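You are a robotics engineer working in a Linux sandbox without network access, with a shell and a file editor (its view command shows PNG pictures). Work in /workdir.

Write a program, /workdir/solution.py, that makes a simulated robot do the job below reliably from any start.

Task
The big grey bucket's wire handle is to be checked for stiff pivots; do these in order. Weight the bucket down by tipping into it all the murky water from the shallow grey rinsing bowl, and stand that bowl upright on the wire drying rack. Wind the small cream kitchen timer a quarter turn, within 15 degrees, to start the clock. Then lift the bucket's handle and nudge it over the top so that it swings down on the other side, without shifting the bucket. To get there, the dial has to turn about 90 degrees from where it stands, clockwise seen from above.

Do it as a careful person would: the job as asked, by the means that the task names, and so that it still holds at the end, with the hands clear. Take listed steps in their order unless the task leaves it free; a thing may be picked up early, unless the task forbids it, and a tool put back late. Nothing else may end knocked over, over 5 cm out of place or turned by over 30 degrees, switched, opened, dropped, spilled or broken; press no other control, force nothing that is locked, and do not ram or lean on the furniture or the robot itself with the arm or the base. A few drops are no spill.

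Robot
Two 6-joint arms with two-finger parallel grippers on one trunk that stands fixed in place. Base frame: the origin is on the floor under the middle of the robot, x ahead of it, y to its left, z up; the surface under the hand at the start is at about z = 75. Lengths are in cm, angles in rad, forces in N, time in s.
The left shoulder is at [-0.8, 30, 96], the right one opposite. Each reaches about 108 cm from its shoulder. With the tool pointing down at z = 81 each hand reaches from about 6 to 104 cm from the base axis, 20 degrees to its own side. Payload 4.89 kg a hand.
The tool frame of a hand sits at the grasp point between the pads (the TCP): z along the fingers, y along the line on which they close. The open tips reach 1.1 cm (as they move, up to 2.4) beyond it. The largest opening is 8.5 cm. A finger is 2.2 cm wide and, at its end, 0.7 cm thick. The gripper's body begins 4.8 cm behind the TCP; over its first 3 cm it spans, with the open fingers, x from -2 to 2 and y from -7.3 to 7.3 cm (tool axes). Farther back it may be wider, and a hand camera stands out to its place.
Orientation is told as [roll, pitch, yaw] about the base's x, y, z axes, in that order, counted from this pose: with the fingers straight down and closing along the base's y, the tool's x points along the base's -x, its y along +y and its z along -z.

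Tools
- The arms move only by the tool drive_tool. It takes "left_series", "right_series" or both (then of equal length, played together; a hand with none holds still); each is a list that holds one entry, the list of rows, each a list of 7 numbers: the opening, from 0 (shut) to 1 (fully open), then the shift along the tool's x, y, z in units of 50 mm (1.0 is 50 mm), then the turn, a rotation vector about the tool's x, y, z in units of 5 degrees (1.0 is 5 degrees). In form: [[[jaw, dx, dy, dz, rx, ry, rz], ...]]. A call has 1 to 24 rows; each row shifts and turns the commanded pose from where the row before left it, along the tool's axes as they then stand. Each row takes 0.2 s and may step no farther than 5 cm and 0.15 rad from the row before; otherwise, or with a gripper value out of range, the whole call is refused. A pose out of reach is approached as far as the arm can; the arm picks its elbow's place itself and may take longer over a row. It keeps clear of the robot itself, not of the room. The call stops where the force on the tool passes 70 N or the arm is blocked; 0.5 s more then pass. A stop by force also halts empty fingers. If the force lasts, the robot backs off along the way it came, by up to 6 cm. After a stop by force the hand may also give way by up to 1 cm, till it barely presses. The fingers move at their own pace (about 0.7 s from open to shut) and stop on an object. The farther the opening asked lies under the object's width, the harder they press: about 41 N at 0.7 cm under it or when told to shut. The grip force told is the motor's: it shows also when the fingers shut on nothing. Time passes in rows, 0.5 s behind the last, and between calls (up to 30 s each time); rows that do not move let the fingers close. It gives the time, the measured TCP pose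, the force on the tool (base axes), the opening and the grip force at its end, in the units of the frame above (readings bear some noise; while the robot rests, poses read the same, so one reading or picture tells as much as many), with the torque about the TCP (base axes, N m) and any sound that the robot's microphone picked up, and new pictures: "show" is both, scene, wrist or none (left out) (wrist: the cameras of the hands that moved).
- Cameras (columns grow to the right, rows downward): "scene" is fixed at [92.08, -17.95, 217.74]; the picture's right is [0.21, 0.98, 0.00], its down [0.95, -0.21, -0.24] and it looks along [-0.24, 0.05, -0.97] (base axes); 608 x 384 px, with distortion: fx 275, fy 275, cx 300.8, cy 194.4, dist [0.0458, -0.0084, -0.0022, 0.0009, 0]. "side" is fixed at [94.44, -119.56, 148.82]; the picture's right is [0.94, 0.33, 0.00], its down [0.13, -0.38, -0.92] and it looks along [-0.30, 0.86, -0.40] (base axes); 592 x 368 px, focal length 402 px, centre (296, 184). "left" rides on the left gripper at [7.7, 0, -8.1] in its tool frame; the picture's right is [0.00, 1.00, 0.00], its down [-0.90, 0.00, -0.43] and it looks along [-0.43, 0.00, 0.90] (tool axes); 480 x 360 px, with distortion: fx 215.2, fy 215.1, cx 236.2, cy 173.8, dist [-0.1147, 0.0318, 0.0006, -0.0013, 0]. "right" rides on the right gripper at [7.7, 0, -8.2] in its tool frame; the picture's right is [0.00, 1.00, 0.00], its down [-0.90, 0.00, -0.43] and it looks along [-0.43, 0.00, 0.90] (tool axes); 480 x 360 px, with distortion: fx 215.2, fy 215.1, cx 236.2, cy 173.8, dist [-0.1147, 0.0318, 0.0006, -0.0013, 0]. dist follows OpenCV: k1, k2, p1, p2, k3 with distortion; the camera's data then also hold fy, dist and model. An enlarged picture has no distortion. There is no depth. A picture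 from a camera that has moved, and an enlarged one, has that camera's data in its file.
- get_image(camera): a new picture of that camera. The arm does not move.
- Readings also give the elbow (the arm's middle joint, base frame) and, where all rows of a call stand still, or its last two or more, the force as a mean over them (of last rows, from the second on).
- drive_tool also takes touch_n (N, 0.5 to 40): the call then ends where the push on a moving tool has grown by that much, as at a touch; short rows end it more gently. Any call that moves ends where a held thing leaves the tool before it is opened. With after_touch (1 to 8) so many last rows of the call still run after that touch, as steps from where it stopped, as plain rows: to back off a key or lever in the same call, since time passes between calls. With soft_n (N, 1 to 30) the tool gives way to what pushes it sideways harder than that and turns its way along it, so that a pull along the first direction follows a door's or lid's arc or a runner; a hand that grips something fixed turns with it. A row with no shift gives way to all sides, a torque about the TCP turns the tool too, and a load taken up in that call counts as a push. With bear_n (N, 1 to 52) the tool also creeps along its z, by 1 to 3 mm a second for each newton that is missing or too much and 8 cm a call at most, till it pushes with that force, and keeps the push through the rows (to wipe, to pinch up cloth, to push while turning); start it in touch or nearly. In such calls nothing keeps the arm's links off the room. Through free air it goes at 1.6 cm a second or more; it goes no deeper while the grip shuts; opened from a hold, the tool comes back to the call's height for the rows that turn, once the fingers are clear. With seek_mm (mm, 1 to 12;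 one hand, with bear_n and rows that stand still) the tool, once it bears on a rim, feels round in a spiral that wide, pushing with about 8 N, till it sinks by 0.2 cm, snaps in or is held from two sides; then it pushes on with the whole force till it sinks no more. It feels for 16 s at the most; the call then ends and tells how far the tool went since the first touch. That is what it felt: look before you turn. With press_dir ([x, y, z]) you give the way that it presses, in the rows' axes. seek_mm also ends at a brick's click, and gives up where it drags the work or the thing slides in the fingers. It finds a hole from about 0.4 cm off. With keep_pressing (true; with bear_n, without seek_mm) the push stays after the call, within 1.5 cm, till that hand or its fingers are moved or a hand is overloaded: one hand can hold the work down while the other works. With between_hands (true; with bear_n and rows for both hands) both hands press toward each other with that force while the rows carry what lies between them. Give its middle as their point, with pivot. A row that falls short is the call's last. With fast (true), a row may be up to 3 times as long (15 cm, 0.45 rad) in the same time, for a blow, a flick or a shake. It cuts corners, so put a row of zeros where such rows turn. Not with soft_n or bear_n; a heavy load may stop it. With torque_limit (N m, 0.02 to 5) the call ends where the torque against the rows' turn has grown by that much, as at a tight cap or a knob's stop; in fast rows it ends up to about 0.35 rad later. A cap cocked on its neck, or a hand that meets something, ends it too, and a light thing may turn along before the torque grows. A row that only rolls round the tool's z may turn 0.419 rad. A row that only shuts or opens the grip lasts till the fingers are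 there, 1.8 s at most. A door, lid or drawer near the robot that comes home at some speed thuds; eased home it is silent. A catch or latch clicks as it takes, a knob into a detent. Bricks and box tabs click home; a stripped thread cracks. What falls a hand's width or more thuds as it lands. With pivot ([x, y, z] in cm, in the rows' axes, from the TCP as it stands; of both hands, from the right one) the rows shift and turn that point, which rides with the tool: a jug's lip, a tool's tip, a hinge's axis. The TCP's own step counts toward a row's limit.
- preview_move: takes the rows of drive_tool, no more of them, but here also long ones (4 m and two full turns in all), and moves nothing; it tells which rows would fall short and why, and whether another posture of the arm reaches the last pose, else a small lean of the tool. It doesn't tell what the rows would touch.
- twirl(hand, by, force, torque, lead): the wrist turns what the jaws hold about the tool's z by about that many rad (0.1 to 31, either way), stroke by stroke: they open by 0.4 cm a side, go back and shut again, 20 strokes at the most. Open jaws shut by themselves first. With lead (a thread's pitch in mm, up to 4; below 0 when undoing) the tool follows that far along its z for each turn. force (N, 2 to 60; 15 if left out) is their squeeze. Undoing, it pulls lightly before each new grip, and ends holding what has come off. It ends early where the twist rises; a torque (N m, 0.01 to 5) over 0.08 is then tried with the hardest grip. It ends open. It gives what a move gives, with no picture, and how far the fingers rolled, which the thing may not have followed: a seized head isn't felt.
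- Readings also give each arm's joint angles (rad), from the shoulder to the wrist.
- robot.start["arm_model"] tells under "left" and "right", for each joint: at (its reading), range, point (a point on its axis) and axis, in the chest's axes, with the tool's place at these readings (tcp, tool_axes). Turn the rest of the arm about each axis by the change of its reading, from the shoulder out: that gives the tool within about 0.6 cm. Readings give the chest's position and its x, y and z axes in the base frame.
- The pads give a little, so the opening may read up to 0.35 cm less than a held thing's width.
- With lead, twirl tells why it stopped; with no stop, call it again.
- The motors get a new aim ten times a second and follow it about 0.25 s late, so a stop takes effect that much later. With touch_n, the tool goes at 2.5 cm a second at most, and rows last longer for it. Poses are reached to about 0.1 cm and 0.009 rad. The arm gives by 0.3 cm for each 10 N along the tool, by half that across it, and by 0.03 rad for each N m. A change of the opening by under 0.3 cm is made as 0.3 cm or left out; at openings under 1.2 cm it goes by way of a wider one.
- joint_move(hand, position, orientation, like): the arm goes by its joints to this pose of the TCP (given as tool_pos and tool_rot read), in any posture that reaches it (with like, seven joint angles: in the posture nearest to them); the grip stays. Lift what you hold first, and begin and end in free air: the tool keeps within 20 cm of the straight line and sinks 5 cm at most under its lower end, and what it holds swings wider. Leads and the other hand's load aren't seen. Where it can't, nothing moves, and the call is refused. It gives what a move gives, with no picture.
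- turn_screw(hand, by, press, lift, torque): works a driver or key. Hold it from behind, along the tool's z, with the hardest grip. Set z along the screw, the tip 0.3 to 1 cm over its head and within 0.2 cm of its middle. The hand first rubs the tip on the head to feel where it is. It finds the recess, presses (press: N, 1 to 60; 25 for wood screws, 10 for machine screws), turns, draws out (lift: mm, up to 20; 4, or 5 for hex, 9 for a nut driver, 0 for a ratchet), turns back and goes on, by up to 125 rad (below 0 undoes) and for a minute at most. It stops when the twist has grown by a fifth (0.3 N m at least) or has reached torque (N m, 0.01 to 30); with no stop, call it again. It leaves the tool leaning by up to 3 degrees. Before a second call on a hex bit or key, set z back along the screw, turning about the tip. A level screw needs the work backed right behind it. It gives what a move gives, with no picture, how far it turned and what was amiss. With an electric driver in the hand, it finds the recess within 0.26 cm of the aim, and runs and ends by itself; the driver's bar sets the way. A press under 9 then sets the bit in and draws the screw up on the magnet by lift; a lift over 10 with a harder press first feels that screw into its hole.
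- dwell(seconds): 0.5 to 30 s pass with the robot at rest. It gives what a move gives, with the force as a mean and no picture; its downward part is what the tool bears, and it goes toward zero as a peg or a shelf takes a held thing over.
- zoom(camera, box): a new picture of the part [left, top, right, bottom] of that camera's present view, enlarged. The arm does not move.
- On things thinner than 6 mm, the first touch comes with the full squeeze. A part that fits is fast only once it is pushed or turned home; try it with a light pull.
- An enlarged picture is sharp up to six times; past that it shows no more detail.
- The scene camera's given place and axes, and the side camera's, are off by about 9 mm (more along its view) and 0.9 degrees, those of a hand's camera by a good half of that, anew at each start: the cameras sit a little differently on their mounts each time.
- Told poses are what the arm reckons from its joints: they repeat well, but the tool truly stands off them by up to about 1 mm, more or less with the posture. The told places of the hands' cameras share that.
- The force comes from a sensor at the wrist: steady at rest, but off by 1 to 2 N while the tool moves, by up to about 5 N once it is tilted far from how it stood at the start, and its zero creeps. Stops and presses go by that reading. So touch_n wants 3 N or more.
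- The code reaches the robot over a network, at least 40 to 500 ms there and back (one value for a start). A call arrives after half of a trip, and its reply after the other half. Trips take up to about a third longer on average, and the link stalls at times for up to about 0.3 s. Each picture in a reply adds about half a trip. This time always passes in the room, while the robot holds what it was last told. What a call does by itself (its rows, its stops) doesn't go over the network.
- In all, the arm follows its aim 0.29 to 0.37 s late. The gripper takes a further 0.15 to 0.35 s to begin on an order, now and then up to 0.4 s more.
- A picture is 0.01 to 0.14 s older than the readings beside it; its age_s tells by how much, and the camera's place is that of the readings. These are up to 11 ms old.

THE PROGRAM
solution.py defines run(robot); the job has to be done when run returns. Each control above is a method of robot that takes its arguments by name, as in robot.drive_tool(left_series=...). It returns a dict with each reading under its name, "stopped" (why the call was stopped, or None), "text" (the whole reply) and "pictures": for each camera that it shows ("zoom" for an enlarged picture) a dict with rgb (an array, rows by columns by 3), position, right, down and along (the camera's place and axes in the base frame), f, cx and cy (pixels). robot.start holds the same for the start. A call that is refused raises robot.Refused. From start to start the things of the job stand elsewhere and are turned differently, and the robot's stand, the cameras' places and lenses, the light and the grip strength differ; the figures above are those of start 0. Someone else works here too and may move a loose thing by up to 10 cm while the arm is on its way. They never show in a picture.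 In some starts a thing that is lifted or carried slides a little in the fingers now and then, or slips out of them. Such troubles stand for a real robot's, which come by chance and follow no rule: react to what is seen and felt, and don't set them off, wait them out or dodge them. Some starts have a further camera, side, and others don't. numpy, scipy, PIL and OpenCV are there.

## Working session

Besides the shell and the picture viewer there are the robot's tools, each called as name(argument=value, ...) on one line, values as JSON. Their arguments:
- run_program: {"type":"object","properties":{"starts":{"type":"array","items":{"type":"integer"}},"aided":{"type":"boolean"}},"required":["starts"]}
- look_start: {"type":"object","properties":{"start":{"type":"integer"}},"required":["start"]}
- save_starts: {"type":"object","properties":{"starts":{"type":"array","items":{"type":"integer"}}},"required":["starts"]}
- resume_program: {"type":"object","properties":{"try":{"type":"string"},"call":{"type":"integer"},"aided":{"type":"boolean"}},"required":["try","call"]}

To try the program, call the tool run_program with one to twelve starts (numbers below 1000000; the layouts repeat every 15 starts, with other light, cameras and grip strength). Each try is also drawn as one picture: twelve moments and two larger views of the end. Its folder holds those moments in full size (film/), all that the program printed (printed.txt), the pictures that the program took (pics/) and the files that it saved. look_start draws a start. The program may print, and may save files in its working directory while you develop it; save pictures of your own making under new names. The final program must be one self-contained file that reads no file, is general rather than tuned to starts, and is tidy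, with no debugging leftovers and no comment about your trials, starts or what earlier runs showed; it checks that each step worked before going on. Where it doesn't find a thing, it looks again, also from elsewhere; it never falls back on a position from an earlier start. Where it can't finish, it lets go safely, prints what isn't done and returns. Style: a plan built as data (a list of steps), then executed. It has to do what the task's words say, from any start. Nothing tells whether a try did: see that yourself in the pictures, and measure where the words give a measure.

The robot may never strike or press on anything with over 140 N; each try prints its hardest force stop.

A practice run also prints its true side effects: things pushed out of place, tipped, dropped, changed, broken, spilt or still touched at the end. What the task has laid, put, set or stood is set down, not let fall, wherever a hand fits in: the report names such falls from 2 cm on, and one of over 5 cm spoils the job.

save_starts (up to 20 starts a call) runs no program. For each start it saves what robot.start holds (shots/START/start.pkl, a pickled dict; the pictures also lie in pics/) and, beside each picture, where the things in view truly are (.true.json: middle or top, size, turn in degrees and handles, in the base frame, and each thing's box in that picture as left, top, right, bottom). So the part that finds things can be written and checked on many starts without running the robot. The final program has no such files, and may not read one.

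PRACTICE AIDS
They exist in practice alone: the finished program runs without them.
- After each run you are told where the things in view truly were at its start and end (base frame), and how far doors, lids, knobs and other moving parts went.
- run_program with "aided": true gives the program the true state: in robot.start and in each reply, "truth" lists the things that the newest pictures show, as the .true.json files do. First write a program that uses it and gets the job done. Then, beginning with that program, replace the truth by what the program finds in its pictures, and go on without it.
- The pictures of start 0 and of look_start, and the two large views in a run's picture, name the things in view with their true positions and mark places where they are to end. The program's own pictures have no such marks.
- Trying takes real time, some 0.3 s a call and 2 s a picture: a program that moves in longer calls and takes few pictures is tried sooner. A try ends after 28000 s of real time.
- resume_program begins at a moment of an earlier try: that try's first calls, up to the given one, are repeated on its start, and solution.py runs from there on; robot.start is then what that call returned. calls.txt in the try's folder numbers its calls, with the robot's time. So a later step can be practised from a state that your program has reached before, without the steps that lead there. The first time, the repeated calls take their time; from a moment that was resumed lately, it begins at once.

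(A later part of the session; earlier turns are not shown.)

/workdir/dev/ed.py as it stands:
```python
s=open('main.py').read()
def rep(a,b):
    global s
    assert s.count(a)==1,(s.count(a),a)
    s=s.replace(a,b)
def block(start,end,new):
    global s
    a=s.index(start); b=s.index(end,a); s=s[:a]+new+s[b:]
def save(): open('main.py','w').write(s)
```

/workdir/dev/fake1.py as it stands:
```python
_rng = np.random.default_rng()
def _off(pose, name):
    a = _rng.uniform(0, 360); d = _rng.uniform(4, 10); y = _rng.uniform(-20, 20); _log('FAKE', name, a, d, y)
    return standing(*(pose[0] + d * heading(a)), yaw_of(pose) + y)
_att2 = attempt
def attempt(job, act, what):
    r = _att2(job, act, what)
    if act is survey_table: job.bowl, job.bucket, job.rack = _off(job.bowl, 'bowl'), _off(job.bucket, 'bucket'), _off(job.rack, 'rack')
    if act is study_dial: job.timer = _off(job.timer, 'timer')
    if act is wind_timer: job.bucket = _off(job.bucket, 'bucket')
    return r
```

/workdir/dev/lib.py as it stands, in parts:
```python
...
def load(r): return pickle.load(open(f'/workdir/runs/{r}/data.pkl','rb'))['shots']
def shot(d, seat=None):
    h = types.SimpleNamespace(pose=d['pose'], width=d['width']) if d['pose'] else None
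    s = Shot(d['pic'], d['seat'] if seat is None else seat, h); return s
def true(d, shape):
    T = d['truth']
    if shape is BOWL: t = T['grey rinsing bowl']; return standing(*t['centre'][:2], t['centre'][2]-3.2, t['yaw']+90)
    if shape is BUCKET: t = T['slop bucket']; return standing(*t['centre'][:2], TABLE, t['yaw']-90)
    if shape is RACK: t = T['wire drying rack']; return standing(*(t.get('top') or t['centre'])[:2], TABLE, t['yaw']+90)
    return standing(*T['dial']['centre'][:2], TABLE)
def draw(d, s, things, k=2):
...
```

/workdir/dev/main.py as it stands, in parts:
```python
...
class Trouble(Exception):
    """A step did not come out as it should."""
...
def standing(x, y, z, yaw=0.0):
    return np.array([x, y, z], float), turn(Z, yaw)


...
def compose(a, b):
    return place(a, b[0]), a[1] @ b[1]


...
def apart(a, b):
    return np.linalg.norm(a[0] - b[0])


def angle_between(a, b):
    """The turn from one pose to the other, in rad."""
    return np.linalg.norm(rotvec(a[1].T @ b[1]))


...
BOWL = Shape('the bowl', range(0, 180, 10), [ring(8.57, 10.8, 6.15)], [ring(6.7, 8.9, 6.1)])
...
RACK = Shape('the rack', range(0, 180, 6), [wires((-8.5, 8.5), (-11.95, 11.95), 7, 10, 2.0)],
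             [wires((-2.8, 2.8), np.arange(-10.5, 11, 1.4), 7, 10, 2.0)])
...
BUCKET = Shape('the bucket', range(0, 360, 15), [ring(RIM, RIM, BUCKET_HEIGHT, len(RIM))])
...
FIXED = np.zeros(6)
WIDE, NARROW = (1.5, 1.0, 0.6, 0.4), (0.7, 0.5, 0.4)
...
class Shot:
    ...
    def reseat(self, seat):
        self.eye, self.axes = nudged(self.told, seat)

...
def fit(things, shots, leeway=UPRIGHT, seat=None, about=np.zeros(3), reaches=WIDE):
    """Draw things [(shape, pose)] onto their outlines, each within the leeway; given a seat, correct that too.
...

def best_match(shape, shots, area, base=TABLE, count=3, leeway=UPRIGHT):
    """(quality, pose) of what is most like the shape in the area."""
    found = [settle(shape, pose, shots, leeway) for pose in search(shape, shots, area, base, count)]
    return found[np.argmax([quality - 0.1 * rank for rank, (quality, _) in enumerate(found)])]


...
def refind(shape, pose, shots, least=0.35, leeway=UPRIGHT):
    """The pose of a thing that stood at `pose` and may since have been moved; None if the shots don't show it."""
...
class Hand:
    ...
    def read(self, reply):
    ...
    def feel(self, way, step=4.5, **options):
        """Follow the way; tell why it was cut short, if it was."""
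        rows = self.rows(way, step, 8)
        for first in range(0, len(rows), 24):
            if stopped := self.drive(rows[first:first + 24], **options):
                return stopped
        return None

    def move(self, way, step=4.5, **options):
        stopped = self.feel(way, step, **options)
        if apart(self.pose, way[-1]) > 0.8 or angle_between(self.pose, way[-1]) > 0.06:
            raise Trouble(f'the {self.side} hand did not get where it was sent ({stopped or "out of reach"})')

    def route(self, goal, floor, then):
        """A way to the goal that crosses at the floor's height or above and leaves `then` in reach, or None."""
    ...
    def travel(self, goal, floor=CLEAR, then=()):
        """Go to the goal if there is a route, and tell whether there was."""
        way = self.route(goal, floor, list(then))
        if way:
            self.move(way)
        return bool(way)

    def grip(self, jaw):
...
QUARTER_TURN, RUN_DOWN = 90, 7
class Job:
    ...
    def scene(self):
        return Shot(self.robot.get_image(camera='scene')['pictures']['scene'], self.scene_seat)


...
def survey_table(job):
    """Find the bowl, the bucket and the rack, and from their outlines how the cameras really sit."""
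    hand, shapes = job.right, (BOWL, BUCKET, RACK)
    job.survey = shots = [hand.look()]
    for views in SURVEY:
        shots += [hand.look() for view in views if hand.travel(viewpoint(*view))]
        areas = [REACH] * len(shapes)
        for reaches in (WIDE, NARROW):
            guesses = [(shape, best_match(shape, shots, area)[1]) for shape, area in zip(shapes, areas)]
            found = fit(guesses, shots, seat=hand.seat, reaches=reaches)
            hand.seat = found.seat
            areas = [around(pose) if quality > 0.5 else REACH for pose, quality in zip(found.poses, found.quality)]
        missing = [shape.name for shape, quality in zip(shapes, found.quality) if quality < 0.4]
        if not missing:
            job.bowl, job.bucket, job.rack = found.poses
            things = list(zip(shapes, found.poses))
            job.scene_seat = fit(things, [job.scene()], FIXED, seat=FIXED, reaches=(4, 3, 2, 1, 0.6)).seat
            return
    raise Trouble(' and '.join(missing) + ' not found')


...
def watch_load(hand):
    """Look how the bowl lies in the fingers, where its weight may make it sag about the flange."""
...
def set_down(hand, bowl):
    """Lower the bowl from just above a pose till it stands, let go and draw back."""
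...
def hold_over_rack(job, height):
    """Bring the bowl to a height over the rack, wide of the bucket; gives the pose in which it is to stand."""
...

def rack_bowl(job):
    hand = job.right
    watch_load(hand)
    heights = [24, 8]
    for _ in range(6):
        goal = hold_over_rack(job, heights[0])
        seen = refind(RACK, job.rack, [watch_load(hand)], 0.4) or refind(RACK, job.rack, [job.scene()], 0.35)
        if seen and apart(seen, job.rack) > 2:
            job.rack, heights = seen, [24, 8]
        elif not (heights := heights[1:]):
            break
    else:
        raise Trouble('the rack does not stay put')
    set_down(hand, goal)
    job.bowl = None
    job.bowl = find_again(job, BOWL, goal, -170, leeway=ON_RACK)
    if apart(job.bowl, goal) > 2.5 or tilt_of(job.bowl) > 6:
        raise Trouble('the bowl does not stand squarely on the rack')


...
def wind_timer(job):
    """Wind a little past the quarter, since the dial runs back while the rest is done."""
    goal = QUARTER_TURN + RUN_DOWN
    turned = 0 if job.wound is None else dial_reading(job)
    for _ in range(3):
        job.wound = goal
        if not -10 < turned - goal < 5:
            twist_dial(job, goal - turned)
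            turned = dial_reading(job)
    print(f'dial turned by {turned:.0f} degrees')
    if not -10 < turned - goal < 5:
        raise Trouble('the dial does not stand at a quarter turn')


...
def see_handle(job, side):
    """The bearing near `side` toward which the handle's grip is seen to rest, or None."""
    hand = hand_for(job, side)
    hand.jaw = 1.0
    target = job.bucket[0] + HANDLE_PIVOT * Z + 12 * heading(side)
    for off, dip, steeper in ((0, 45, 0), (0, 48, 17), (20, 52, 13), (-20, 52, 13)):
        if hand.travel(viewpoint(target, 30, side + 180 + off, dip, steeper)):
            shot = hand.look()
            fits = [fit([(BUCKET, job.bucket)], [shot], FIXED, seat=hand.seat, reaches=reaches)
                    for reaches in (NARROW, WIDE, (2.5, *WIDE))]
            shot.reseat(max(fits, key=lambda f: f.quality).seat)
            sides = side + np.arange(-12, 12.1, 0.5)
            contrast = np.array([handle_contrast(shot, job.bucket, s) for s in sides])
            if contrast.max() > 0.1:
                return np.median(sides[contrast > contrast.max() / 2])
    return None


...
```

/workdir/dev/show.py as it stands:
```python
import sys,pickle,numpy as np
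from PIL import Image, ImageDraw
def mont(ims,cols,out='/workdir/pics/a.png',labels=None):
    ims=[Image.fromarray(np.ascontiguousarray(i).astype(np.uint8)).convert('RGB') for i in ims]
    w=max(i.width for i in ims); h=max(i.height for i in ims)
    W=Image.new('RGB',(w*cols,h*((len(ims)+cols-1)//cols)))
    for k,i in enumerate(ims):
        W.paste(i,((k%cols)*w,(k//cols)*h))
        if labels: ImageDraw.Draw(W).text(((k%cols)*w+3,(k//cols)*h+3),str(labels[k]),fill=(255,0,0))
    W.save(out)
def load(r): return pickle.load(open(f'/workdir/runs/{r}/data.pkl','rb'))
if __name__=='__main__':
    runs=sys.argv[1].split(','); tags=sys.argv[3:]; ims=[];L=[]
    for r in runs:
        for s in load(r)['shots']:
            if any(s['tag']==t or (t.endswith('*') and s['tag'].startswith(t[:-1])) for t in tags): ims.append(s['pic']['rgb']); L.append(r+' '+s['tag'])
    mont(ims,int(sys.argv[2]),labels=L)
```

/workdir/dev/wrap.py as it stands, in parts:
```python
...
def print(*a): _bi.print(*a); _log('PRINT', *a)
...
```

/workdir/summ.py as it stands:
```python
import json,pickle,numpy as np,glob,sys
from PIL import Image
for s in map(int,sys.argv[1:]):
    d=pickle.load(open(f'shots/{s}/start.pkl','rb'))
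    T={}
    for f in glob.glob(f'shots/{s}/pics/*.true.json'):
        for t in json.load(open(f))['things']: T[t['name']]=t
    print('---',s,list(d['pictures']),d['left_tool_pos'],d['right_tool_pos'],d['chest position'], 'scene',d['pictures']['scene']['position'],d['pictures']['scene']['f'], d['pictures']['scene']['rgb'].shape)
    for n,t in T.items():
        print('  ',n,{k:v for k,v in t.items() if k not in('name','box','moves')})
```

```bash
cd /workdir/dev; grep "refind rack\|fit survey\| watch " ../runs/019_start128/log.txt | cut -c1-220; cat > t9.py <<'E'
from lib import *
D=load('019_start128')
W=[i for i,d in enumerate(D) if 'rack_bowl' in d['tag']]
ims=[]
for i in W[1:7]:
    d=D[i]; s=shot(d); s.load=d['load'] and compose(d['pose'],d['load']); print(i,d['tag'])
    ims.append(draw(d,s,[(RACK,standing(38,-23,75,0))],k=1))
mont(ims,3)
E
python t9.py
```

```text
  30.4   fit survey_table [3, 4, 5] | bowl q0.73 [ 99.35 -22.01  75.  ] 41 | bucket q0.66 [44.79  6.28 75.  ] -50 | rack q0.81 [ 37.62 -23.1   75.  ] -1 seat [0.36 0.1  0.36] [-0.5   0.25  0.17]
  30.4   fit survey_table [3, 4, 5] | bowl q0.71 [ 99.34 -22.02  75.  ] 41 | bucket q0.80 [44.74  6.28 75.  ] -177 | rack q0.78 [ 37.61 -23.11  75.  ] 0 seat [0.32 0.09 0.34] [-0.5   0.29  0.19]
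  30.4   fit survey_table [6] | bowl q0.35 [ 99.34 -22.02  75.  ] 41 | bucket q0.32 [44.74  6.28 75.  ] -177 | rack q0.32 [ 37.61 -23.11  75.  ] 0 seat [-0.01  0.02 -0.55] [-0.15 -0.01  0.51]
  58.4   watch 9 [0.33 0.37 0.45 0.34 0.3  0.3  0.71 0.68 0.54] [ 99.69 -22.17  78.05] 37 sag 1.1
  62.9   watch 10 [0.19 0.36 0.38 0.37 0.33 0.31 0.72 0.62 0.66] [ 91.74 -22.19  99.99] 37 sag 1.4
  67.8   watch 11 [0.34 0.31 0.27 0.33 0.67 0.68 0.57 0.41 0.35] [ 70.02  -9.45 105.92] 9 sag 3.7
  70.7   watch 12 [0.28 0.36 0.31 0.36 0.7  0.7  0.68 0.37 0.3 ] [ 70.41  -9.23 106.51] 8 sag 3.6
  77.1   watch 14 [0.34 0.39 0.31 0.34 0.45 0.6  0.62 0.38 0.31] [ 44.27  16.83 105.44] -10 sag 3.7
  85.6   watch 16 [0.34 0.34 0.32 0.35 0.63 0.55 0.62 0.47 0.31] [ 43.97  18.69 110.46] -7 sag 3.6
  90.9   watch 17 [0.38 0.39 0.31 0.43 0.53 0.47 0.64 0.7  0.22] [ 44.64  15.09 113.9 ] 4 sag 2.8
  95.0   watch 18 [0.24 0.43 0.41 0.45 0.69 0.69 0.75 0.77 0.37] [ 45.64   9.81 118.16] 15 sag 2.6
 107.5   watch 19 [0.37 0.31 0.31 0.38 0.66 0.65 0.57 0.41 0.41] [ 44.12  17.05 105.4 ] -12 sag 4.7
 115.8   watch 20 [0.42 0.38 0.38 0.46 0.41 0.64 0.68 0.67 0.36] [ 36.74 -25.83 101.52] -180 sag 3.4
 115.8   refind rack_bowl rack [20] [0.75 0.73 0.75 0.71 0.74 0.69] [ 37.6  -23.03  75.  ] 0
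 119.9   watch 21 [0.4  0.35 0.34 0.44 0.65 0.57 0.67 0.43 0.35] [ 37.04 -25.86  85.26] 180 sag 4.0
 119.9   refind rack_bowl rack [21] [0.44 0.47 0.67 0.62 0.5  0.5 ] [ 37.68 -28.55  75.  ] 0
 124.3   watch 22 [0.45 0.39 0.39 0.44 0.39 0.71 0.67 0.4  0.39] [ 37.79 -28.51 101.06] -179 sag 6.0
 124.3   refind rack_bowl rack [22] [0.58 0.63 0.78 0.8  0.79 0.81] [ 37.61 -22.94  75.  ] 0
 128.2   watch 23 [0.42 0.37 0.34 0.47 0.62 0.64 0.61 0.41 0.41] [ 36.9  -25.81 101.16] 180 sag 5.9
 128.2   refind rack_bowl rack [23] [0.79 0.81 0.81 0.8  0.75 0.77] [ 37.6  -22.91  75.  ] 0
 132.2   watch 24 [0.4  0.34 0.33 0.48 0.65 0.61 0.56 0.41 0.28] [ 37.   -25.82  85.22] 180 sag 6.0
 132.2   refind rack_bowl rack [24] [0.57 0.57 0.65 0.62 0.61 0.61] [ 37.78 -22.95  75.  ] 0
 135.9   watch 25 [0.43 0.31 0.34 0.46 0.54 0.7  0.7  0.34 0.36] [ 37.47 -22.78  79.88] 179 sag 4.2
20 look<watch_load<rack_bowl
21 look<watch_load<rack_bowl
22 look<watch_load<rack_bowl
23 look<watch_load<rack_bowl
24 look<watch_load<rack_bowl
26 look<find_again<rack_bowl
```

View /workdir/pics/a.png

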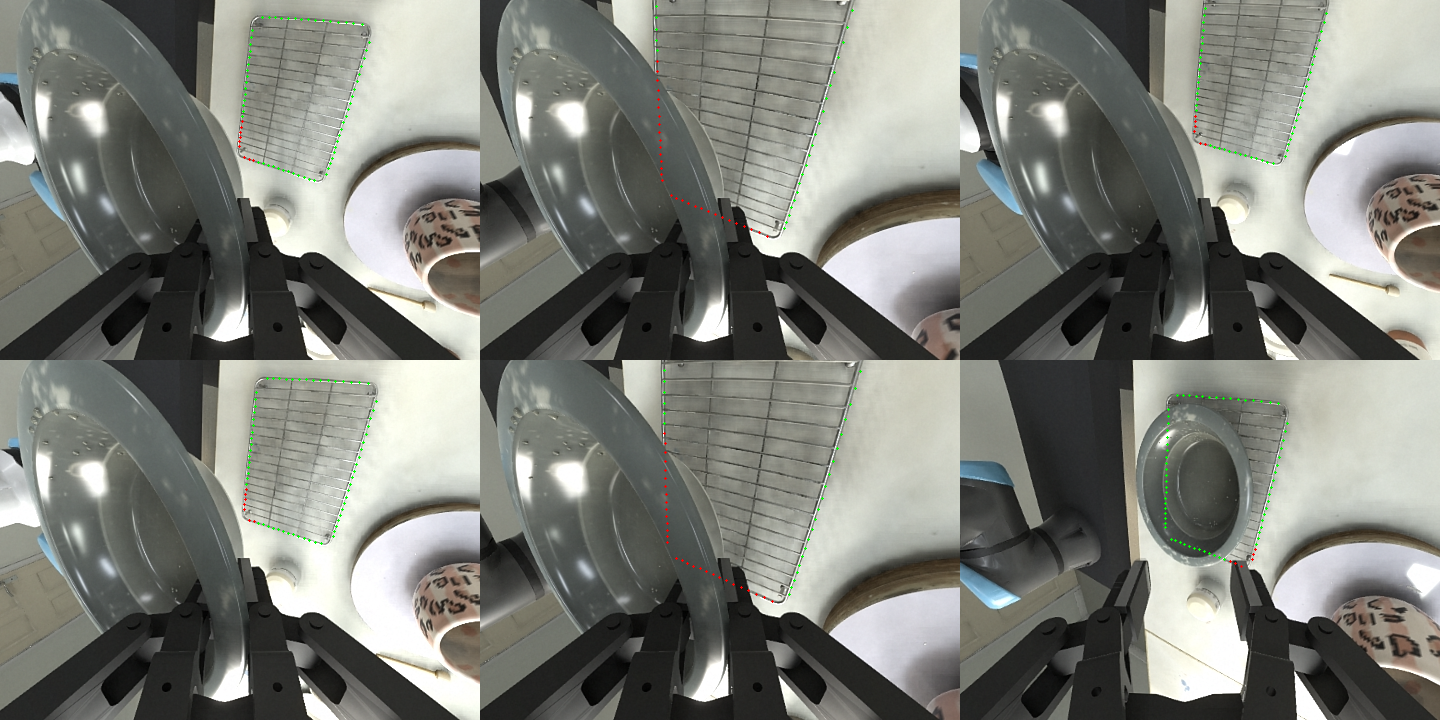

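```bash
cd /workdir/dev; cat > t21.py <<'E'
import glob,re,numpy as np
def nums(s): return [float(x) for x in re.findall(r'-?\d+\.?\d*',s)]
for d in sorted(glob.glob('../runs/01[4-9]*')):
    L=open(d+'/log.txt').read().split('\n')
    p=[l for l in L if 'refind push' in l]; h=[l for l in L if 'fit see_handle' in l]; sv=[l for l in L if 'fit survey' in l]
    if not p or not h or p[0].endswith('None'): print(d,'none'); continue
    a=nums(re.findall(r'\[(.*?)\]',p[0])[2]); b=nums(re.findall(r'\[(.*?)\]',h[0])[1])
    print(d[8:],'%.1f'%np.linalg.norm(np.array(a[:2])-b[:2]),re.findall(r'q(\d\.\d+)',sv[-1]),sv[-1].split('seat')[-1])
E
python t21.py | awk '{print}' | sort -k2 -n | tail -12
```

```text
015_start40 0.2 ['0.27', '0.54', '0.66']  [-0.01 -0.02  0.27] [ 0.33 -0.37  0.7 ]
018_start108 0.2 ['0.60', '0.59', '0.45']  [0.01 0.03 1.04] [-1.17 -0.32  1.13]
019_start117 0.2 ['0.29', '0.42', '0.45']  [  8.87 -14.54   5.97] [-6.6  -3.51  1.68]
015_start44 0.3 ['0.22', '0.56', '0.76']  [-0.05 -1.44 -2.78] [ 0.04 -0.29  0.16]
018_start107 0.3 ['0.35', '0.32', '0.70']  [ 0.01 -0.01 -3.15] [-0.18  0.65  1.03]
018_start113 0.3 ['0.46', '0.63', '0.49']  [ 0.01 -0.03 -1.93] [-0.26  0.72  0.16]
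014_start37 0.4 ['0.37', '0.41', '0.72']  [ 0.08 -0.02 -3.08] [ 0.43  0.27 -0.18]
015_start43 0.4 ['0.40', '0.52', '0.42']  [-0.   -0.04 -2.75] [-0.19  0.41  1.11]
018_start106 0.4 ['0.71', '0.56', '0.44']  [ 0.03  0.05 -0.75] [-0.59  0.18 -0.32]
019_start128 0.7 ['0.35', '0.32', '0.32']  [-0.01  0.02 -0.55] [-0.15 -0.01  0.51]
015_start53 0.8 ['0.39', '0.58', '0.34']  [-0.01 -0.01 -1.91] [-0.76  0.57  0.58]
014_start32 0.9 ['0.29', '0.39', '0.61']  [-0.04 -0.04 -2.4 ] [ 0.51 -0.27  1.53]
```

```bash
cd /workdir/dev; cat > t22.py <<'E'
from lib import *
import glob,re,time,itertools
from multiprocessing import Pool
def nums(s): return [float(x) for x in re.findall(r'-?\d+\.?\d*',s)]
def do(r):
    D=load(r); d=[x for x in D if x['tag'].startswith('scene<survey')][-1]
    if d['truth']: things=[(sh,true(d,sh)) for sh in (BOWL,BUCKET,RACK)]
    else:
        l=[l for l in open(f'../runs/{r}/log.txt') if 'fit survey' in l][-1]
        things=[(sh,standing(*nums(p)[1:5])) for sh,p in zip((BOWL,BUCKET,RACK),[x.split('seat')[0] for x in l.split('|')[1:]])]
    s=shot(d,FIXED); o=[r]
    def show(f): return '%.2f [%s]'%(sum(f.quality),' '.join('%.1f'%v for v in (*f.seat[:3],*np.degrees(f.seat[3:]))))
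    o.append(show(fit(things,[s],FIXED,seat=FIXED,reaches=(4,3,2,1,.6))))
    o.append(show(max((fit(things,[s],FIXED,seat=FIXED,reaches=R) for R in (NARROW,WIDE,(2.5,*WIDE),(4,2.5,*WIDE))),key=lambda f:sum(f.quality))))
    t=time.time()
    o.append(show(max((fit(things,[s],FIXED,seat=np.radians([0,0,0,a,b,0]),reaches=WIDE) for a in (-1,0,1) for b in (-1,0,1)),key=lambda f:sum(f.quality))))
    return ' | '.join(o)+' %.1f'%(time.time()-t)
with Pool(2) as P: print('\n'.join(P.map(do,[r.split('/')[-1] for r in sorted(glob.glob('../runs/01[4589]*'))])))
E
OMP_NUM_THREADS=1 python t22.py
```

```text
014_start32 | 1.36 [-0.0 -1.2 -2.4 -0.0 -0.4 1.2] | 1.72 [0.0 -3.7 -2.4 -1.2 -0.5 0.9] | 1.72 [0.0 0.8 -0.4 1.0 -0.5 0.6] 0.4
014_start33 | 1.93 [0.0 0.0 0.1 -0.2 -0.3 -0.1] | 2.01 [0.0 0.1 0.4 -0.2 -0.3 -0.2] | 2.01 [0.0 0.1 0.4 -0.2 -0.3 -0.2] 0.4
014_start34 | 2.00 [0.0 0.0 -0.8 -0.2 -0.2 -0.3] | 2.27 [0.0 0.6 -0.0 0.0 -0.2 -0.5] | 2.11 [0.0 0.6 -0.1 -0.0 -0.2 -0.5] 0.7
014_start36 | 2.07 [0.0 0.0 -0.1 -1.4 0.9 0.3] | 2.27 [0.0 0.0 -0.0 -1.4 1.0 0.3] | 2.24 [0.0 0.0 0.0 -1.4 1.0 0.3] 0.4
014_start37 | 1.58 [0.1 -2.3 -3.6 -0.6 0.1 0.6] | 1.90 [0.0 0.0 -1.8 0.5 0.2 -0.2] | 1.90 [0.0 0.0 -1.8 0.5 0.2 -0.2] 0.5
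014_start39 | 1.12 [-0.1 0.0 -0.6 -0.1 -0.4 -0.9] | 1.39 [-1.1 0.0 -0.3 -0.1 0.1 -0.7] | 1.76 [0.0 0.0 -0.3 0.1 -0.5 -0.2] 0.4
014_start40 | 1.53 [-0.0 -0.1 0.2 0.2 -0.4 0.9] | 1.68 [-0.0 -0.0 0.8 0.3 -0.4 0.7] | 1.68 [-0.0 -0.0 0.8 0.3 -0.4 0.7] 0.5
014_start41 | 1.62 [0.0 -0.0 0.2 -0.4 0.2 -0.2] | 1.83 [0.1 0.0 0.6 -0.4 0.2 -0.5] | 1.69 [0.0 -0.0 0.4 -0.4 0.2 -0.4] 0.4
014_start42 | 1.44 [-0.0 -0.0 -1.7 -0.8 -0.2 1.0] | 1.88 [0.0 0.1 0.9 -0.6 0.0 0.7] | 1.47 [-0.0 0.0 -0.7 -0.4 -0.1 0.3] 0.4
014_start53 | 1.25 [0.0 0.0 -0.7 -0.8 0.4 0.2] | 1.76 [0.0 1.6 1.0 0.0 0.3 -0.1] | 1.65 [0.0 2.0 0.5 0.2 0.2 -0.3] 0.4
015_start40 | 1.50 [-0.0 -0.0 -0.4 0.2 -0.4 0.4] | 1.70 [-0.0 -0.0 0.8 0.3 -0.4 0.8] | 1.63 [-0.0 -0.0 0.9 0.3 -0.4 0.8] 0.4
015_start41 | 1.67 [0.0 -0.0 0.1 -0.4 0.1 -0.2] | 1.88 [0.1 0.0 0.6 -0.4 0.2 -0.5] | 1.74 [0.0 0.0 0.5 -0.4 0.2 -0.4] 0.4
015_start43 | 1.24 [0.0 -0.0 -2.9 -0.2 0.4 0.9] | 1.91 [0.0 0.0 0.1 0.0 0.6 0.6] | 1.91 [0.0 0.0 0.1 0.0 0.6 0.6] 0.4
015_start44 | 1.38 [-0.0 -1.8 -3.2 -0.1 -0.3 0.4] | 1.74 [-0.0 -0.0 -1.8 0.7 -0.2 0.1] | 2.14 [0.0 0.0 -0.4 0.7 -0.3 0.2] 0.5
015_start53 | 1.08 [0.0 0.0 -0.3 -0.8 0.3 0.1] | 1.76 [0.0 1.6 1.1 0.0 0.3 -0.1] | 1.56 [0.0 2.2 0.4 0.3 0.2 -0.3] 0.4
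018_start105 | 1.75 [0.0 0.0 -1.3 0.0 -1.3 0.5] | 2.11 [0.0 0.0 -1.3 0.0 -1.3 0.6] | 2.05 [0.0 0.0 -1.2 0.0 -1.3 0.6] 0.4
018_start106 | 1.63 [0.0 0.0 -0.7 -0.6 0.2 -0.3] | 1.75 [0.0 0.0 -0.8 -0.5 0.3 -0.1] | 1.67 [0.0 0.0 -1.4 -0.7 0.1 -0.5] 0.4
018_start107 | 1.42 [0.0 -0.0 -3.1 -0.2 0.6 0.9] | 1.86 [0.0 -0.0 -0.8 -0.0 0.6 0.3] | 1.86 [0.0 -0.0 -0.8 -0.0 0.6 0.3] 0.4
018_start108 | 1.40 [-0.0 0.0 0.6 -1.2 -0.3 1.2] | 1.77 [-0.0 0.0 1.0 -1.2 -0.3 1.0] | 1.57 [-0.0 0.0 0.6 -1.1 -0.4 0.9] 0.4
018_start109 | 1.97 [0.0 0.0 -2.8 -0.0 0.4 -0.0] | 2.21 [-0.1 0.0 -2.4 -0.0 0.5 -0.0] | 2.17 [0.0 0.0 -2.2 -0.0 0.4 -0.0] 0.5
018_start110 | 1.26 [0.0 -0.0 -1.7 0.4 0.9 0.7] | 1.47 [-0.0 -2.2 -1.9 -0.5 0.8 1.1] | 1.43 [-0.0 0.0 -1.5 0.6 0.8 0.4] 0.4
018_start111 | 1.74 [-0.0 0.0 -0.0 -0.0 0.9 0.3] | 1.97 [0.0 0.0 0.1 0.0 0.8 0.1] | 2.02 [-0.0 0.0 0.2 0.0 0.8 0.2] 0.4
018_start113 | 1.48 [-3.2 -0.0 -2.7 -0.3 2.1 0.9] | 1.55 [1.5 -0.0 -1.7 -0.2 0.1 -0.0] | 1.58 [0.0 0.0 -0.9 -0.2 0.8 0.1] 0.5
019_start112 | 2.10 [0.0 0.4 -0.4 0.5 0.1 0.2] | 2.06 [0.0 0.3 -0.2 0.4 0.1 0.2] | 1.85 [0.0 0.1 -0.2 0.3 0.1 0.1] 0.5
019_start114 | 1.71 [0.0 0.0 -0.6 -0.7 0.8 0.1] | 2.07 [0.0 0.0 -0.1 -0.7 0.8 -0.1] | 2.09 [0.0 0.0 -0.1 -0.7 0.8 -0.1] 0.4
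019_start115 | 1.83 [0.0 0.0 0.6 -0.7 1.3 0.6] | 1.85 [0.0 0.0 0.7 -0.7 1.3 0.6] | 1.86 [0.0 0.0 0.4 -0.7 1.3 0.6] 0.4
019_start116 | 1.94 [-0.0 0.0 0.0 0.7 -1.1 -0.1] | 2.03 [-0.0 0.0 0.1 0.7 -1.1 -0.1] | 2.09 [-0.0 0.0 0.1 0.7 -1.0 -0.1] 0.4
019_start117 | 1.02 [8.6 -14.9 5.9 -6.8 -3.4 1.7] | 1.07 [8.6 -13.9 6.2 -6.3 -3.4 1.4] | 1.54 [0.0 0.0 0.2 1.1 0.7 -0.1] 0.4
019_start118 | 1.42 [-0.1 0.0 -2.9 -0.1 -0.4 1.0] | 1.84 [-0.0 0.0 -1.0 -0.1 -0.4 1.0] | 1.87 [-0.0 0.1 -1.2 -0.1 -0.4 0.9] 0.4
019_start119 | 2.02 [-0.0 0.0 -0.2 0.2 -0.1 0.9] | 2.23 [-0.0 0.0 -0.1 0.2 -0.1 0.9] | 2.16 [-0.0 0.0 -0.1 0.2 -0.1 0.9] 0.4
019_start128 | 0.78 [-0.0 0.0 -1.1 -0.2 -0.0 0.7] | 1.37 [-0.0 0.0 -0.5 -0.2 -0.1 -0.1] | 1.37 [-0.0 0.0 -0.3 -0.1 -0.1 0.1] 0.4
```

```bash
cd /workdir/dev; cp main.py main_v3.py; cat > e6.py <<'E'
exec(open('ed.py').read())
rep('''def best_match(''','''def best_seat(shot, things, guesses):
    """How a shot's camera really sits, told from things with known poses; guesses are pairs (seat, reaches)."""
    fits = [fit(things, [shot], FIXED, seat=seat, reaches=reaches) for seat, reaches in guesses]
    return max(fits, key=lambda f: sum(f.quality)).seat


def best_match(''')
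rep("""            things = list(zip(shapes, found.poses))
            job.scene_seat = fit(things, [job.scene()], FIXED, seat=FIXED, reaches=(4, 3, 2, 1, 0.6)).seat
""","""            leans = np.radians(np.linspace(-1.6, 1.6, 5))
            seats = [(np.array([0, 0, 0, a, b, 0]), WIDE) for a in leans for b in leans]
            job.scene_seat = best_seat(job.scene(), list(zip(shapes, found.poses)), seats)
""")
rep("""            fits = [fit([(BUCKET, job.bucket)], [shot], FIXED, seat=hand.seat, reaches=reaches)
                    for reaches in (NARROW, WIDE, (2.5, *WIDE))]
            shot.reseat(max(fits, key=lambda f: f.quality).seat)
""","""            seats = [(hand.seat, reaches) for reaches in (NARROW, WIDE, (2.5, *WIDE))]
            shot.reseat(best_seat(shot, [(BUCKET, job.bucket)], seats))
""")
block("def rack_bowl(","    set_down(hand, goal)",'''def rack_moved(job):
    """Look for the rack past the held bowl; if it stands elsewhere than thought, note where."""
    seen = refind(RACK, job.rack, [watch_load(job.right)], 0.4) or refind(RACK, job.rack, [job.scene()], 0.35)
    moved = seen is not None and apart(seen, job.rack) > 2
    if moved:
        job.rack = seen
    return moved


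def come_down_to_rack(job):
    """Make sure of the rack from high up, where all of it shows, then bring the bowl low over it."""
    for _ in range(4):
        hold_over_rack(job, 24)
        if not rack_moved(job):
            return hold_over_rack(job, 8)
    raise Trouble('the rack does not stay put')


def rack_bowl(job):
    hand = job.right
    watch_load(hand)
    goal = come_down_to_rack(job)
    if rack_moved(job):
        goal = come_down_to_rack(job)
''')
save()
E
python e6.py; awk 'length>120' main.py; sed -n '/^def rack_bowl/,/^def read_band/p' main.py; cat main.py wrap.py fake1.py > ../solution.py
```

```text
def rack_bowl(job):
    hand = job.right
    watch_load(hand)
    goal = come_down_to_rack(job)
    if rack_moved(job):
        goal = come_down_to_rack(job)
    set_down(hand, goal)
    job.bowl = None
    job.bowl = find_again(job, BOWL, goal, -170, leeway=ON_RACK)
    if apart(job.bowl, goal) > 2.5 or tilt_of(job.bowl) > 6:
        raise Trouble('the bowl does not stand squarely on the rack')


def read_band(hand, timer):
```

run_program(starts=[83,72,64], aided=true)

```text
start 83: the program ran to its end; ended at 241 s after 151 calls; force stops 0; side effects: none; picture: runs/020_start83/film.png
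truly, at the start (base frame, cm): grey rinsing bowl middle [99.7, -22.0, 78.2], turned -50.0 degrees; slop bucket middle [45.0, 6.3, 88.2], turned -88.0 degrees; wire drying rack top [38.0, -23.0, 77.2], turned -90.0 degrees; dial middle [40.5, -44.9, 79.8], turned to 0.0 degrees (shut 0.0, open 355.0); slop bucket handle middle [31.7, 5.7, 98.8], turned to 93.0 degrees (shut 93.0, open -93.0)
truly, at the end (base frame, cm): grey rinsing bowl middle [37.6, -23.0, 80.4], turned 88.0 degrees; slop bucket middle [45.0, 6.3, 88.2], turned -88.0 degrees; wire drying rack top [38.0, -23.0, 77.2], turned -90.0 degrees; dial middle [41.0, -44.8, 79.8], turned to 81.5 degrees (shut 0.0, open 355.0); slop bucket handle middle [58.3, 6.9, 98.8], turned to -93.0 degrees (shut 93.0, open -93.0); leopard spotted pot middle [64.7, -33.7, 84.5], turned -90.0 degrees; kitchen timer middle [41.0, -44.8, 76.7], turned -10.0 degrees; wire drying rack middle [38.0, -23.0, 76.1], turned -90.0 degrees; lilac turntable middle [63.9, -35.4, 78.2], turned to -0.0 degrees (shut 0.0, open 360.0)
truly, parts that move: dial turns from 0 (shut) to 355 (open) degrees: 0 at the start, 0 to 88.3 on the way, 81.5 at the end; slop bucket handle turns from 93 (shut) to -93 (open) degrees: 93 at the start, -93 to 93 on the way, -93 at the end; lilac turntable turns from 0 (shut) to 360 (open) degrees: -0 at the start, -0 to -0 on the way, -0 at the end
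bowl tipped to 106 degrees, about 360 ml poured
dial turned by 87 degrees
all done

start 72: the program ran to its end; ended at 242 s after 166 calls; force stops 0; side effects: none; picture: runs/020_start72/film.png
truly, at the start (base frame, cm): grey rinsing bowl middle [104.7, -17.0, 78.2], turned -50.0 degrees; slop bucket middle [52.0, 15.0, 88.2], turned 0.0 degrees; wire drying rack top [43.0, -18.0, 77.2], turned -90.0 degrees; dial middle [50.6, -50.6, 79.8], turned to 0.0 degrees (shut 0.0, open 355.0); slop bucket handle middle [52.0, 1.7, 98.8], turned to 93.0 degrees (shut 93.0, open -93.0)
truly, at the end (base frame, cm): grey rinsing bowl middle [42.9, -17.7, 80.4], turned 91.0 degrees; slop bucket middle [52.0, 15.0, 88.2], turned 0.0 degrees; wire drying rack top [43.0, -18.0, 77.2], turned -90.0 degrees; dial middle [50.6, -50.7, 79.8], turned to 84.1 degrees (shut 0.0, open 355.0); slop bucket handle middle [52.0, 28.3, 98.8], turned to -93.0 degrees (shut 93.0, open -93.0); kitchen timer middle [50.6, -50.7, 76.7], turned -9.0 degrees; leopard spotted pot middle [69.7, -28.7, 84.5], turned -90.0 degrees; wire drying rack middle [43.0, -18.0, 76.1], turned -90.0 degrees
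truly, parts that move: dial turns from 0 (shut) to 355 (open) degrees: 0 at the start, 0 to 91.5 on the way, 84.1 at the end; slop bucket handle turns from 93 (shut) to -93 (open) degrees: 93 at the start, -93 to 93 on the way, -93 at the end; lilac turntable turns from 0 (shut) to 360 (open) degrees: -0 at the start, -0 to -0 on the way, -0 at the end; kitchen scale tare button slides from 0 (shut) to 2 (open) mm: -0 at the start, -0 to -0 on the way, -0 at the end
bowl tipped to 104 degrees, about 340 ml poured
dial turned by 91 degrees
swing the bucket's handle over: the right hand did not get where it was sent (out of reach)
all done

start 64: the program ran to its end; ended at 283 s after 172 calls; force stops 0; side effects: none; picture: runs/020_start64/film.png
truly, at the start (base frame, cm): grey rinsing bowl middle [104.7, -22.0, 78.2], turned -50.0 degrees; slop bucket middle [48.8, 10.8, 88.2], turned 3.0 degrees; wire drying rack top [43.0, -23.0, 77.2], turned -90.0 degrees; dial middle [32.5, -46.0, 79.8], turned to 0.0 degrees (shut 0.0, open 355.0); slop bucket handle middle [49.5, -2.5, 98.8], turned to 93.0 degrees (shut 93.0, open -93.0)
truly, at the end (base frame, cm): grey rinsing bowl middle [42.8, -22.9, 80.4], turned 92.0 degrees; slop bucket middle [48.8, 10.8, 88.2], turned 3.0 degrees; wire drying rack top [43.0, -23.0, 77.2], turned -90.0 degrees; dial middle [32.6, -46.1, 79.8], turned to 85.5 degrees (shut 0.0, open 355.0); slop bucket handle middle [48.1, 24.0, 98.8], turned to -93.0 degrees (shut 93.0, open -93.0); kitchen timer middle [32.6, -46.1, 76.7], turned 24.0 degrees; wire drying rack middle [43.0, -23.0, 76.1], turned -90.0 degrees; leopard spotted pot middle [69.7, -33.7, 84.5], turned -90.0 degrees
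truly, parts that move: dial turns from 0 (shut) to 355 (open) degrees: 0 at the start, 0 to 92.9 on the way, 85.5 at the end; slop bucket handle turns from 93 (shut) to -93 (open) degrees: 93 at the start, -93 to 93 on the way, -93 at the end; lilac turntable turns from 0 (shut) to 360 (open) degrees: -0 at the start, -0 to -0 on the way, -0 at the end; kitchen scale tare button slides from 0 (shut) to 2 (open) mm: -0 at the start, -0 to -0 on the way, -0 at the end
bowl tipped to 105 degrees, about 300 ml poured
wind the timer a quarter turn: the timer is out of reach
dial turned by 92 degrees
all done
```

```bash
cd /workdir/dev; sed -n '/== swing/,$p' ../runs/020_start72/log.txt | cut -c1-200 | head -30; python summ.py 020; awk '$2>170 && $2<200' ../runs/020_start72/calls.txt | tr '\n' ';'
```

```text
 178.3 == swing the bucket's handle over
 188.6   spout err [-0.17  0.1 ] yaw 2.0
 188.6   spout err [-0.2   0.06] yaw 0.0
 188.6   spout err [-0.22  0.05] yaw 0.0
 188.6   preview: right hand would fall short: row 4, 5 (row 4: joint 3 at its end (1 is at the shoulder); short by 0.8 cm and 0.244 rad; 
 188.6   preview: right hand would fall short: row 3, 4, 5 (row 3: joint 6 at its end (1 is at the shoulder); short by 0.8 cm and 0.681 ra
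 194.2 PRINT swing the bucket's handle over: the right hand did not get where it was sent (out of reach)
 194.2 == end False cpu 0.7 w 8.51
 194.2 == step back
 194.2 == end True cpu 0.0 w 8.51
 194.2 == swing the bucket's handle over
 194.2   preview: right hand would fall short: row 4 (row 4: joint 3 at its end (1 is at the shoulder); short by 0.4 cm and 0.087 rad; no 
 194.2   preview: right hand would fall short: row 2, 3, 4, 5 (row 2: joint 6 at its end (1 is at the shoulder); short by 0.1 cm and 0.262
 196.4   preview: right hand would fall short: row 2, 3, 4, 5 (row 2: joint 3 at its end (1 is at the shoulder); short by 0.5 cm and 0.576
 196.4   preview: right hand would fall short: row 3, 4, 5 (row 3: joint 3, 6 at its end (1 is at the shoulder); short by 0.5 cm and 1.1 r
 196.4   preview: right hand would fall short: row 2, 3, 4, 5 (row 2: joint 3 at its end (1 is at the shoulder); short by 0.5 cm and 0.367
 196.4   preview: right hand would fall short: row 3, 4, 5 (row 3: joint 3, 6 at its end (1 is at the shoulder); short by 0.6 cm and 1.379
 196.4   preview: right hand would fall short: row 2, 3, 4, 5 (row 2: joint 3 at its end (1 is at the shoulder); short by 0.5 cm and 0.681
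 196.4   preview: right hand would fall short: row 3, 4, 5 (row 3: joint 3, 6 at its end (1 is at the shoulder); short by 0.5 cm and 0.82 
 202.0   spout err [-0.2   0.03] yaw 0.0
 202.0   spout err [-0.21  0.03] yaw 0.0
 202.0   spout err [-0.21  0.03] yaw 0.0
 205.2   fit best_seat [43] | bucket q0.75 err [-0.21  0.03] yaw 0.0 seat [0.19 0.07 1.53] [-0.02 -0.31  0.1 ]
 205.2   fit best_seat [43] | bucket q0.77 err [-0.21  0.03] yaw 0.0 seat [0.19 0.06 1.55] [-0.04 -0.32  0.13]
 205.2   fit best_seat [43] | bucket q0.58 err [-0.21  0.03] yaw 0.0 seat [-0.19 -0.34  2.82] [-1.16 -0.35  0.39]
 205.2   see_handle -90 -89.50000000000001 contrast 0.43
 209.4   refind push_over bucket [44] [0.5  0.55 0.51 0.44 0.25 0.23] err [-0.42  0.  ] yaw -5.7
 225.2   preview: left hand would fall short: row 4, 5 (row 4: joint 6 at its end (1 is at the shoulder); short by 21.7 cm and 0.89 rad; a
 232.0   fit best_seat [45] | bucket q0.74 err [-0.21  0.03] yaw 0.0 seat [-0.3   0.46 -0.1 ] [-0.1  -0.05  0.01]
 232.0   fit best_seat [45] | bucket q0.68 err [-0.21  0.03] yaw 0.0 seat [-0.22  0.46 -0.16] [-0.07 -0.12 -0.02]
020_start64 | sv1 0.66/0.71/0.79 | bowl4 q0.59 e0.3 | bkt2 q0.64 e0.2 | tim1 q0.63 e0.2 | rb7 q0.41 e0.2 | push1 q0.72 e0.3 | watch q0.48 e0.6 sag12 | tick7 0.52 | dial 0.05 0.97 | dial 92.34  0.97 | hc 0.39/0.38 | prev25
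       165.4 PRINT wind the timer a quarter turn: the timer is out of reach
020_start72 | sv1 0.37/0.75/0.73 | bowl4 q0.64 e0.3 | bkt2 q0.47 e0.3 | tim2 q0.63 e0.2 | rb6 q0.60 e0.3 | push1 q0.55 e0.4 | watch q0.57 e0.6 sag3 | tick6 0.46 | dial 90.68  0.95 | hc 0.43/0.36 | prev22
       194.2 PRINT swing the bucket's handle over: the right hand did not get where it was sent (out of reach)
020_start83 | sv1 0.65/0.65/0.74 | bowl4 q0.56 e0.3 | bkt2 q0.55 e0.3 | tim2 q0.57 e0.2 | rb6 q0.45 e0.3 | push1 q0.70 e0.2 | watch q0.50 e0.7 sag8 | tick6 0.47 | dial 87.36  0.92 | hc 0.26/0.32 | prev9
114 170.9 s drive_tool;115 171.0 s preview_move;116 171.1 s preview_move;117 176.6 s drive_tool;118 178.3 s drive_tool;119 178.4 s get_image;120 178.7 s zoom;121 178.9 s preview_move;122 184.2 s drive_tool;123 184.4 s get_image;124 184.5 s preview_move;125 188.6 s drive_tool;126 188.7 s get_image;127 189.5 s preview_move;128 189.6 s preview_move;129 189.7 s preview_move;130 194.2 s drive_tool;131 194.3 s preview_move;132 194.4 s preview_move;133 194.5 s preview_move;134 196.4 s drive_tool;135 196.5 s get_image;136 196.6 s preview_move;137 196.8 s preview_move;138 196.9 s preview_move;139 197.0 s preview_move;140 197.1 s preview_move;141 197.2 s preview_move;142 197.3 s preview_move;
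```

```bash
cd /workdir/dev; cat > e7.py <<'E'
exec(open('ed.py').read())
rep("""    def move(self, way, step=4.5, **options):
        stopped = self.feel(way, step, **options)
        if apart(self.pose, way[-1]) > 0.8 or angle_between(self.pose, way[-1]) > 0.06:
""","""    def is_at(self, pose):
        return apart(self.pose, pose) < 0.8 and angle_between(self.pose, pose) < 0.06

    def move(self, way, step=4.5, **options):
        stopped = self.feel(way, step, **options)
        if not self.is_at(way[-1]):
""")
rep("""        \"\"\"Go to the goal if there is a route, and tell whether there was.\"\"\"
        way = self.route(goal, floor, list(then))
        if way:
            self.move(way)
        return bool(way)
""","""        \"\"\"Go to the goal if there is a route, and tell whether the hand got there.\"\"\"
        way = self.route(goal, floor, list(then))
        if way and (stopped := self.feel(way)):
            raise Trouble(f'the {self.side} hand was stopped on its way ({stopped})')
        return bool(way) and self.is_at(goal)
""")
rep("""        if not -10 < turned - goal < 5:
            twist_dial""","""        if turned < QUARTER_TURN or turned > goal + 5:
            twist_dial""")
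rep("    if not -10 < turned - goal < 5:\n        raise","    if not QUARTER_TURN - 3 < turned < goal + 6:\n        raise")
save()
E
python e7.py; sed -n '/^def wind_timer/,/^def hand_for/p' main.py
cat > fake4.py <<'E'
_n = [0]
_tw = twist_dial
def twist_dial(job, degrees):
    _n[0] += 1
    return _tw(job, degrees - (9 if _n[0] == 1 else 0))
E
cat main.py wrap.py fake4.py > ../solution.py
```

```text
def wind_timer(job):
    """Wind a little past the quarter, since the dial runs back while the rest is done."""
    goal = QUARTER_TURN + RUN_DOWN
    turned = 0 if job.wound is None else dial_reading(job)
    for _ in range(3):
        job.wound = goal
        if turned < QUARTER_TURN or turned > goal + 5:
            twist_dial(job, goal - turned)
            turned = dial_reading(job)
    print(f'dial turned by {turned:.0f} degrees')
    if not QUARTER_TURN - 3 < turned < goal + 6:
        raise Trouble('the dial does not stand at a quarter turn')


def hand_for(job, side):
```

run_program(starts=[83,66], aided=true)

```text
start 83: the program ran to its end; ended at 226 s after 142 calls; force stops 0; side effects: none; picture: runs/021_start83/film.png
truly, at the start (base frame, cm): grey rinsing bowl middle [99.7, -22.0, 78.2], turned -50.0 degrees; slop bucket middle [45.0, 6.3, 88.2], turned -88.0 degrees; wire drying rack top [38.0, -23.0, 77.2], turned -90.0 degrees; dial middle [40.5, -44.9, 79.8], turned to 0.0 degrees (shut 0.0, open 355.0); slop bucket handle middle [31.7, 5.7, 98.8], turned to 93.0 degrees (shut 93.0, open -93.0)
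truly, at the end (base frame, cm): grey rinsing bowl middle [37.9, -22.9, 80.4], turned 86.0 degrees; slop bucket middle [45.0, 6.3, 88.2], turned -88.0 degrees; wire drying rack top [38.0, -23.0, 77.2], turned -90.0 degrees; dial middle [40.3, -45.0, 79.8], turned to 90.2 degrees (shut 0.0, open 355.0); slop bucket handle middle [58.3, 6.9, 98.8], turned to -93.0 degrees (shut 93.0, open -93.0); leopard spotted pot middle [64.7, -33.7, 84.5], turned -90.0 degrees; kitchen timer middle [40.3, -45.0, 76.7], turned -2.0 degrees; wire drying rack middle [38.0, -23.0, 76.1], turned -90.0 degrees; lilac turntable middle [63.9, -35.4, 78.2], turned to -0.0 degrees (shut 0.0, open 360.0)
truly, parts that move: dial turns from 0 (shut) to 355 (open) degrees: 0 at the start, 0 to 95.4 on the way, 90.2 at the end; slop bucket handle turns from 93 (shut) to -93 (open) degrees: 93 at the start, -93 to 93 on the way, -93 at the end; lilac turntable turns from 0 (shut) to 360 (open) degrees: -0 at the start, -0 to -0 on the way, -0 at the end
bowl tipped to 105 degrees, about 330 ml poured
dial turned by 96 degrees
all done

start 66: the program ran to its end; ended at 270 s after 143 calls; force stops 0; side effects: none; picture: runs/021_start66/film.png
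truly, at the start (base frame, cm): grey rinsing bowl middle [99.7, -22.0, 78.2], turned -50.0 degrees; slop bucket middle [43.7, 9.9, 88.2], turned 6.0 degrees; wire drying rack top [38.0, -23.0, 77.2], turned -90.0 degrees; dial middle [40.9, -54.1, 79.8], turned to 0.0 degrees (shut 0.0, open 355.0); slop bucket handle middle [45.1, -3.3, 98.8], turned to 93.0 degrees (shut 93.0, open -93.0)
truly, at the end (base frame, cm): grey rinsing bowl middle [37.7, -23.0, 80.4], turned 91.0 degrees; slop bucket middle [43.7, 9.9, 88.2], turned 6.0 degrees; wire drying rack top [38.0, -23.0, 77.2], turned -90.0 degrees; dial middle [41.1, -54.0, 79.8], turned to 89.1 degrees (shut 0.0, open 355.0); slop bucket handle middle [42.3, 23.1, 98.8], turned to -93.0 degrees (shut 93.0, open -93.0); leopard spotted pot middle [64.7, -33.7, 84.5], turned -90.0 degrees; wire drying rack middle [38.0, -23.0, 76.1], turned -90.0 degrees; kitchen timer middle [41.1, -54.0, 76.7], turned -77.0 degrees; lilac turntable middle [63.9, -35.4, 78.2], turned to -0.0 degrees (shut 0.0, open 360.0)
truly, parts that move: dial turns from 0 (shut) to 355 (open) degrees: 0 at the start, 0 to 95.8 on the way, 89.1 at the end; slop bucket handle turns from 93 (shut) to -93 (open) degrees: 93 at the start, -93 to 93 on the way, -93 at the end; lilac turntable turns from 0 (shut) to 360 (open) degrees: -0 at the start, -0 to -0 on the way, -0 at the end; kitchen scale tare button slides from 0 (shut) to 2 (open) mm: -0 at the start, -0 to -0 on the way, -0 at the end
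bowl tipped to 103 degrees, about 390 ml poured
dial turned by 95 degrees
all done
```

```bash
cd /workdir/dev; cat > e8.py <<'E'
exec(open('ed.py').read())
rep("""    for _ in range(3):
        job.wound = goal
""","""    job.wound = goal
    for _ in range(3):
""")
save()
E
python e8.py; cp main.py ../solution.py; cd ..; python -c "import solution; print([s.key for s in solution.PLAN])"; rm -rf __pycache__; grep -c "" solution.py
```

```text
['room', 'survey', 'take', 'pour', 'rack', 'study', 'wind', 'swing', 'clear']
1154
```

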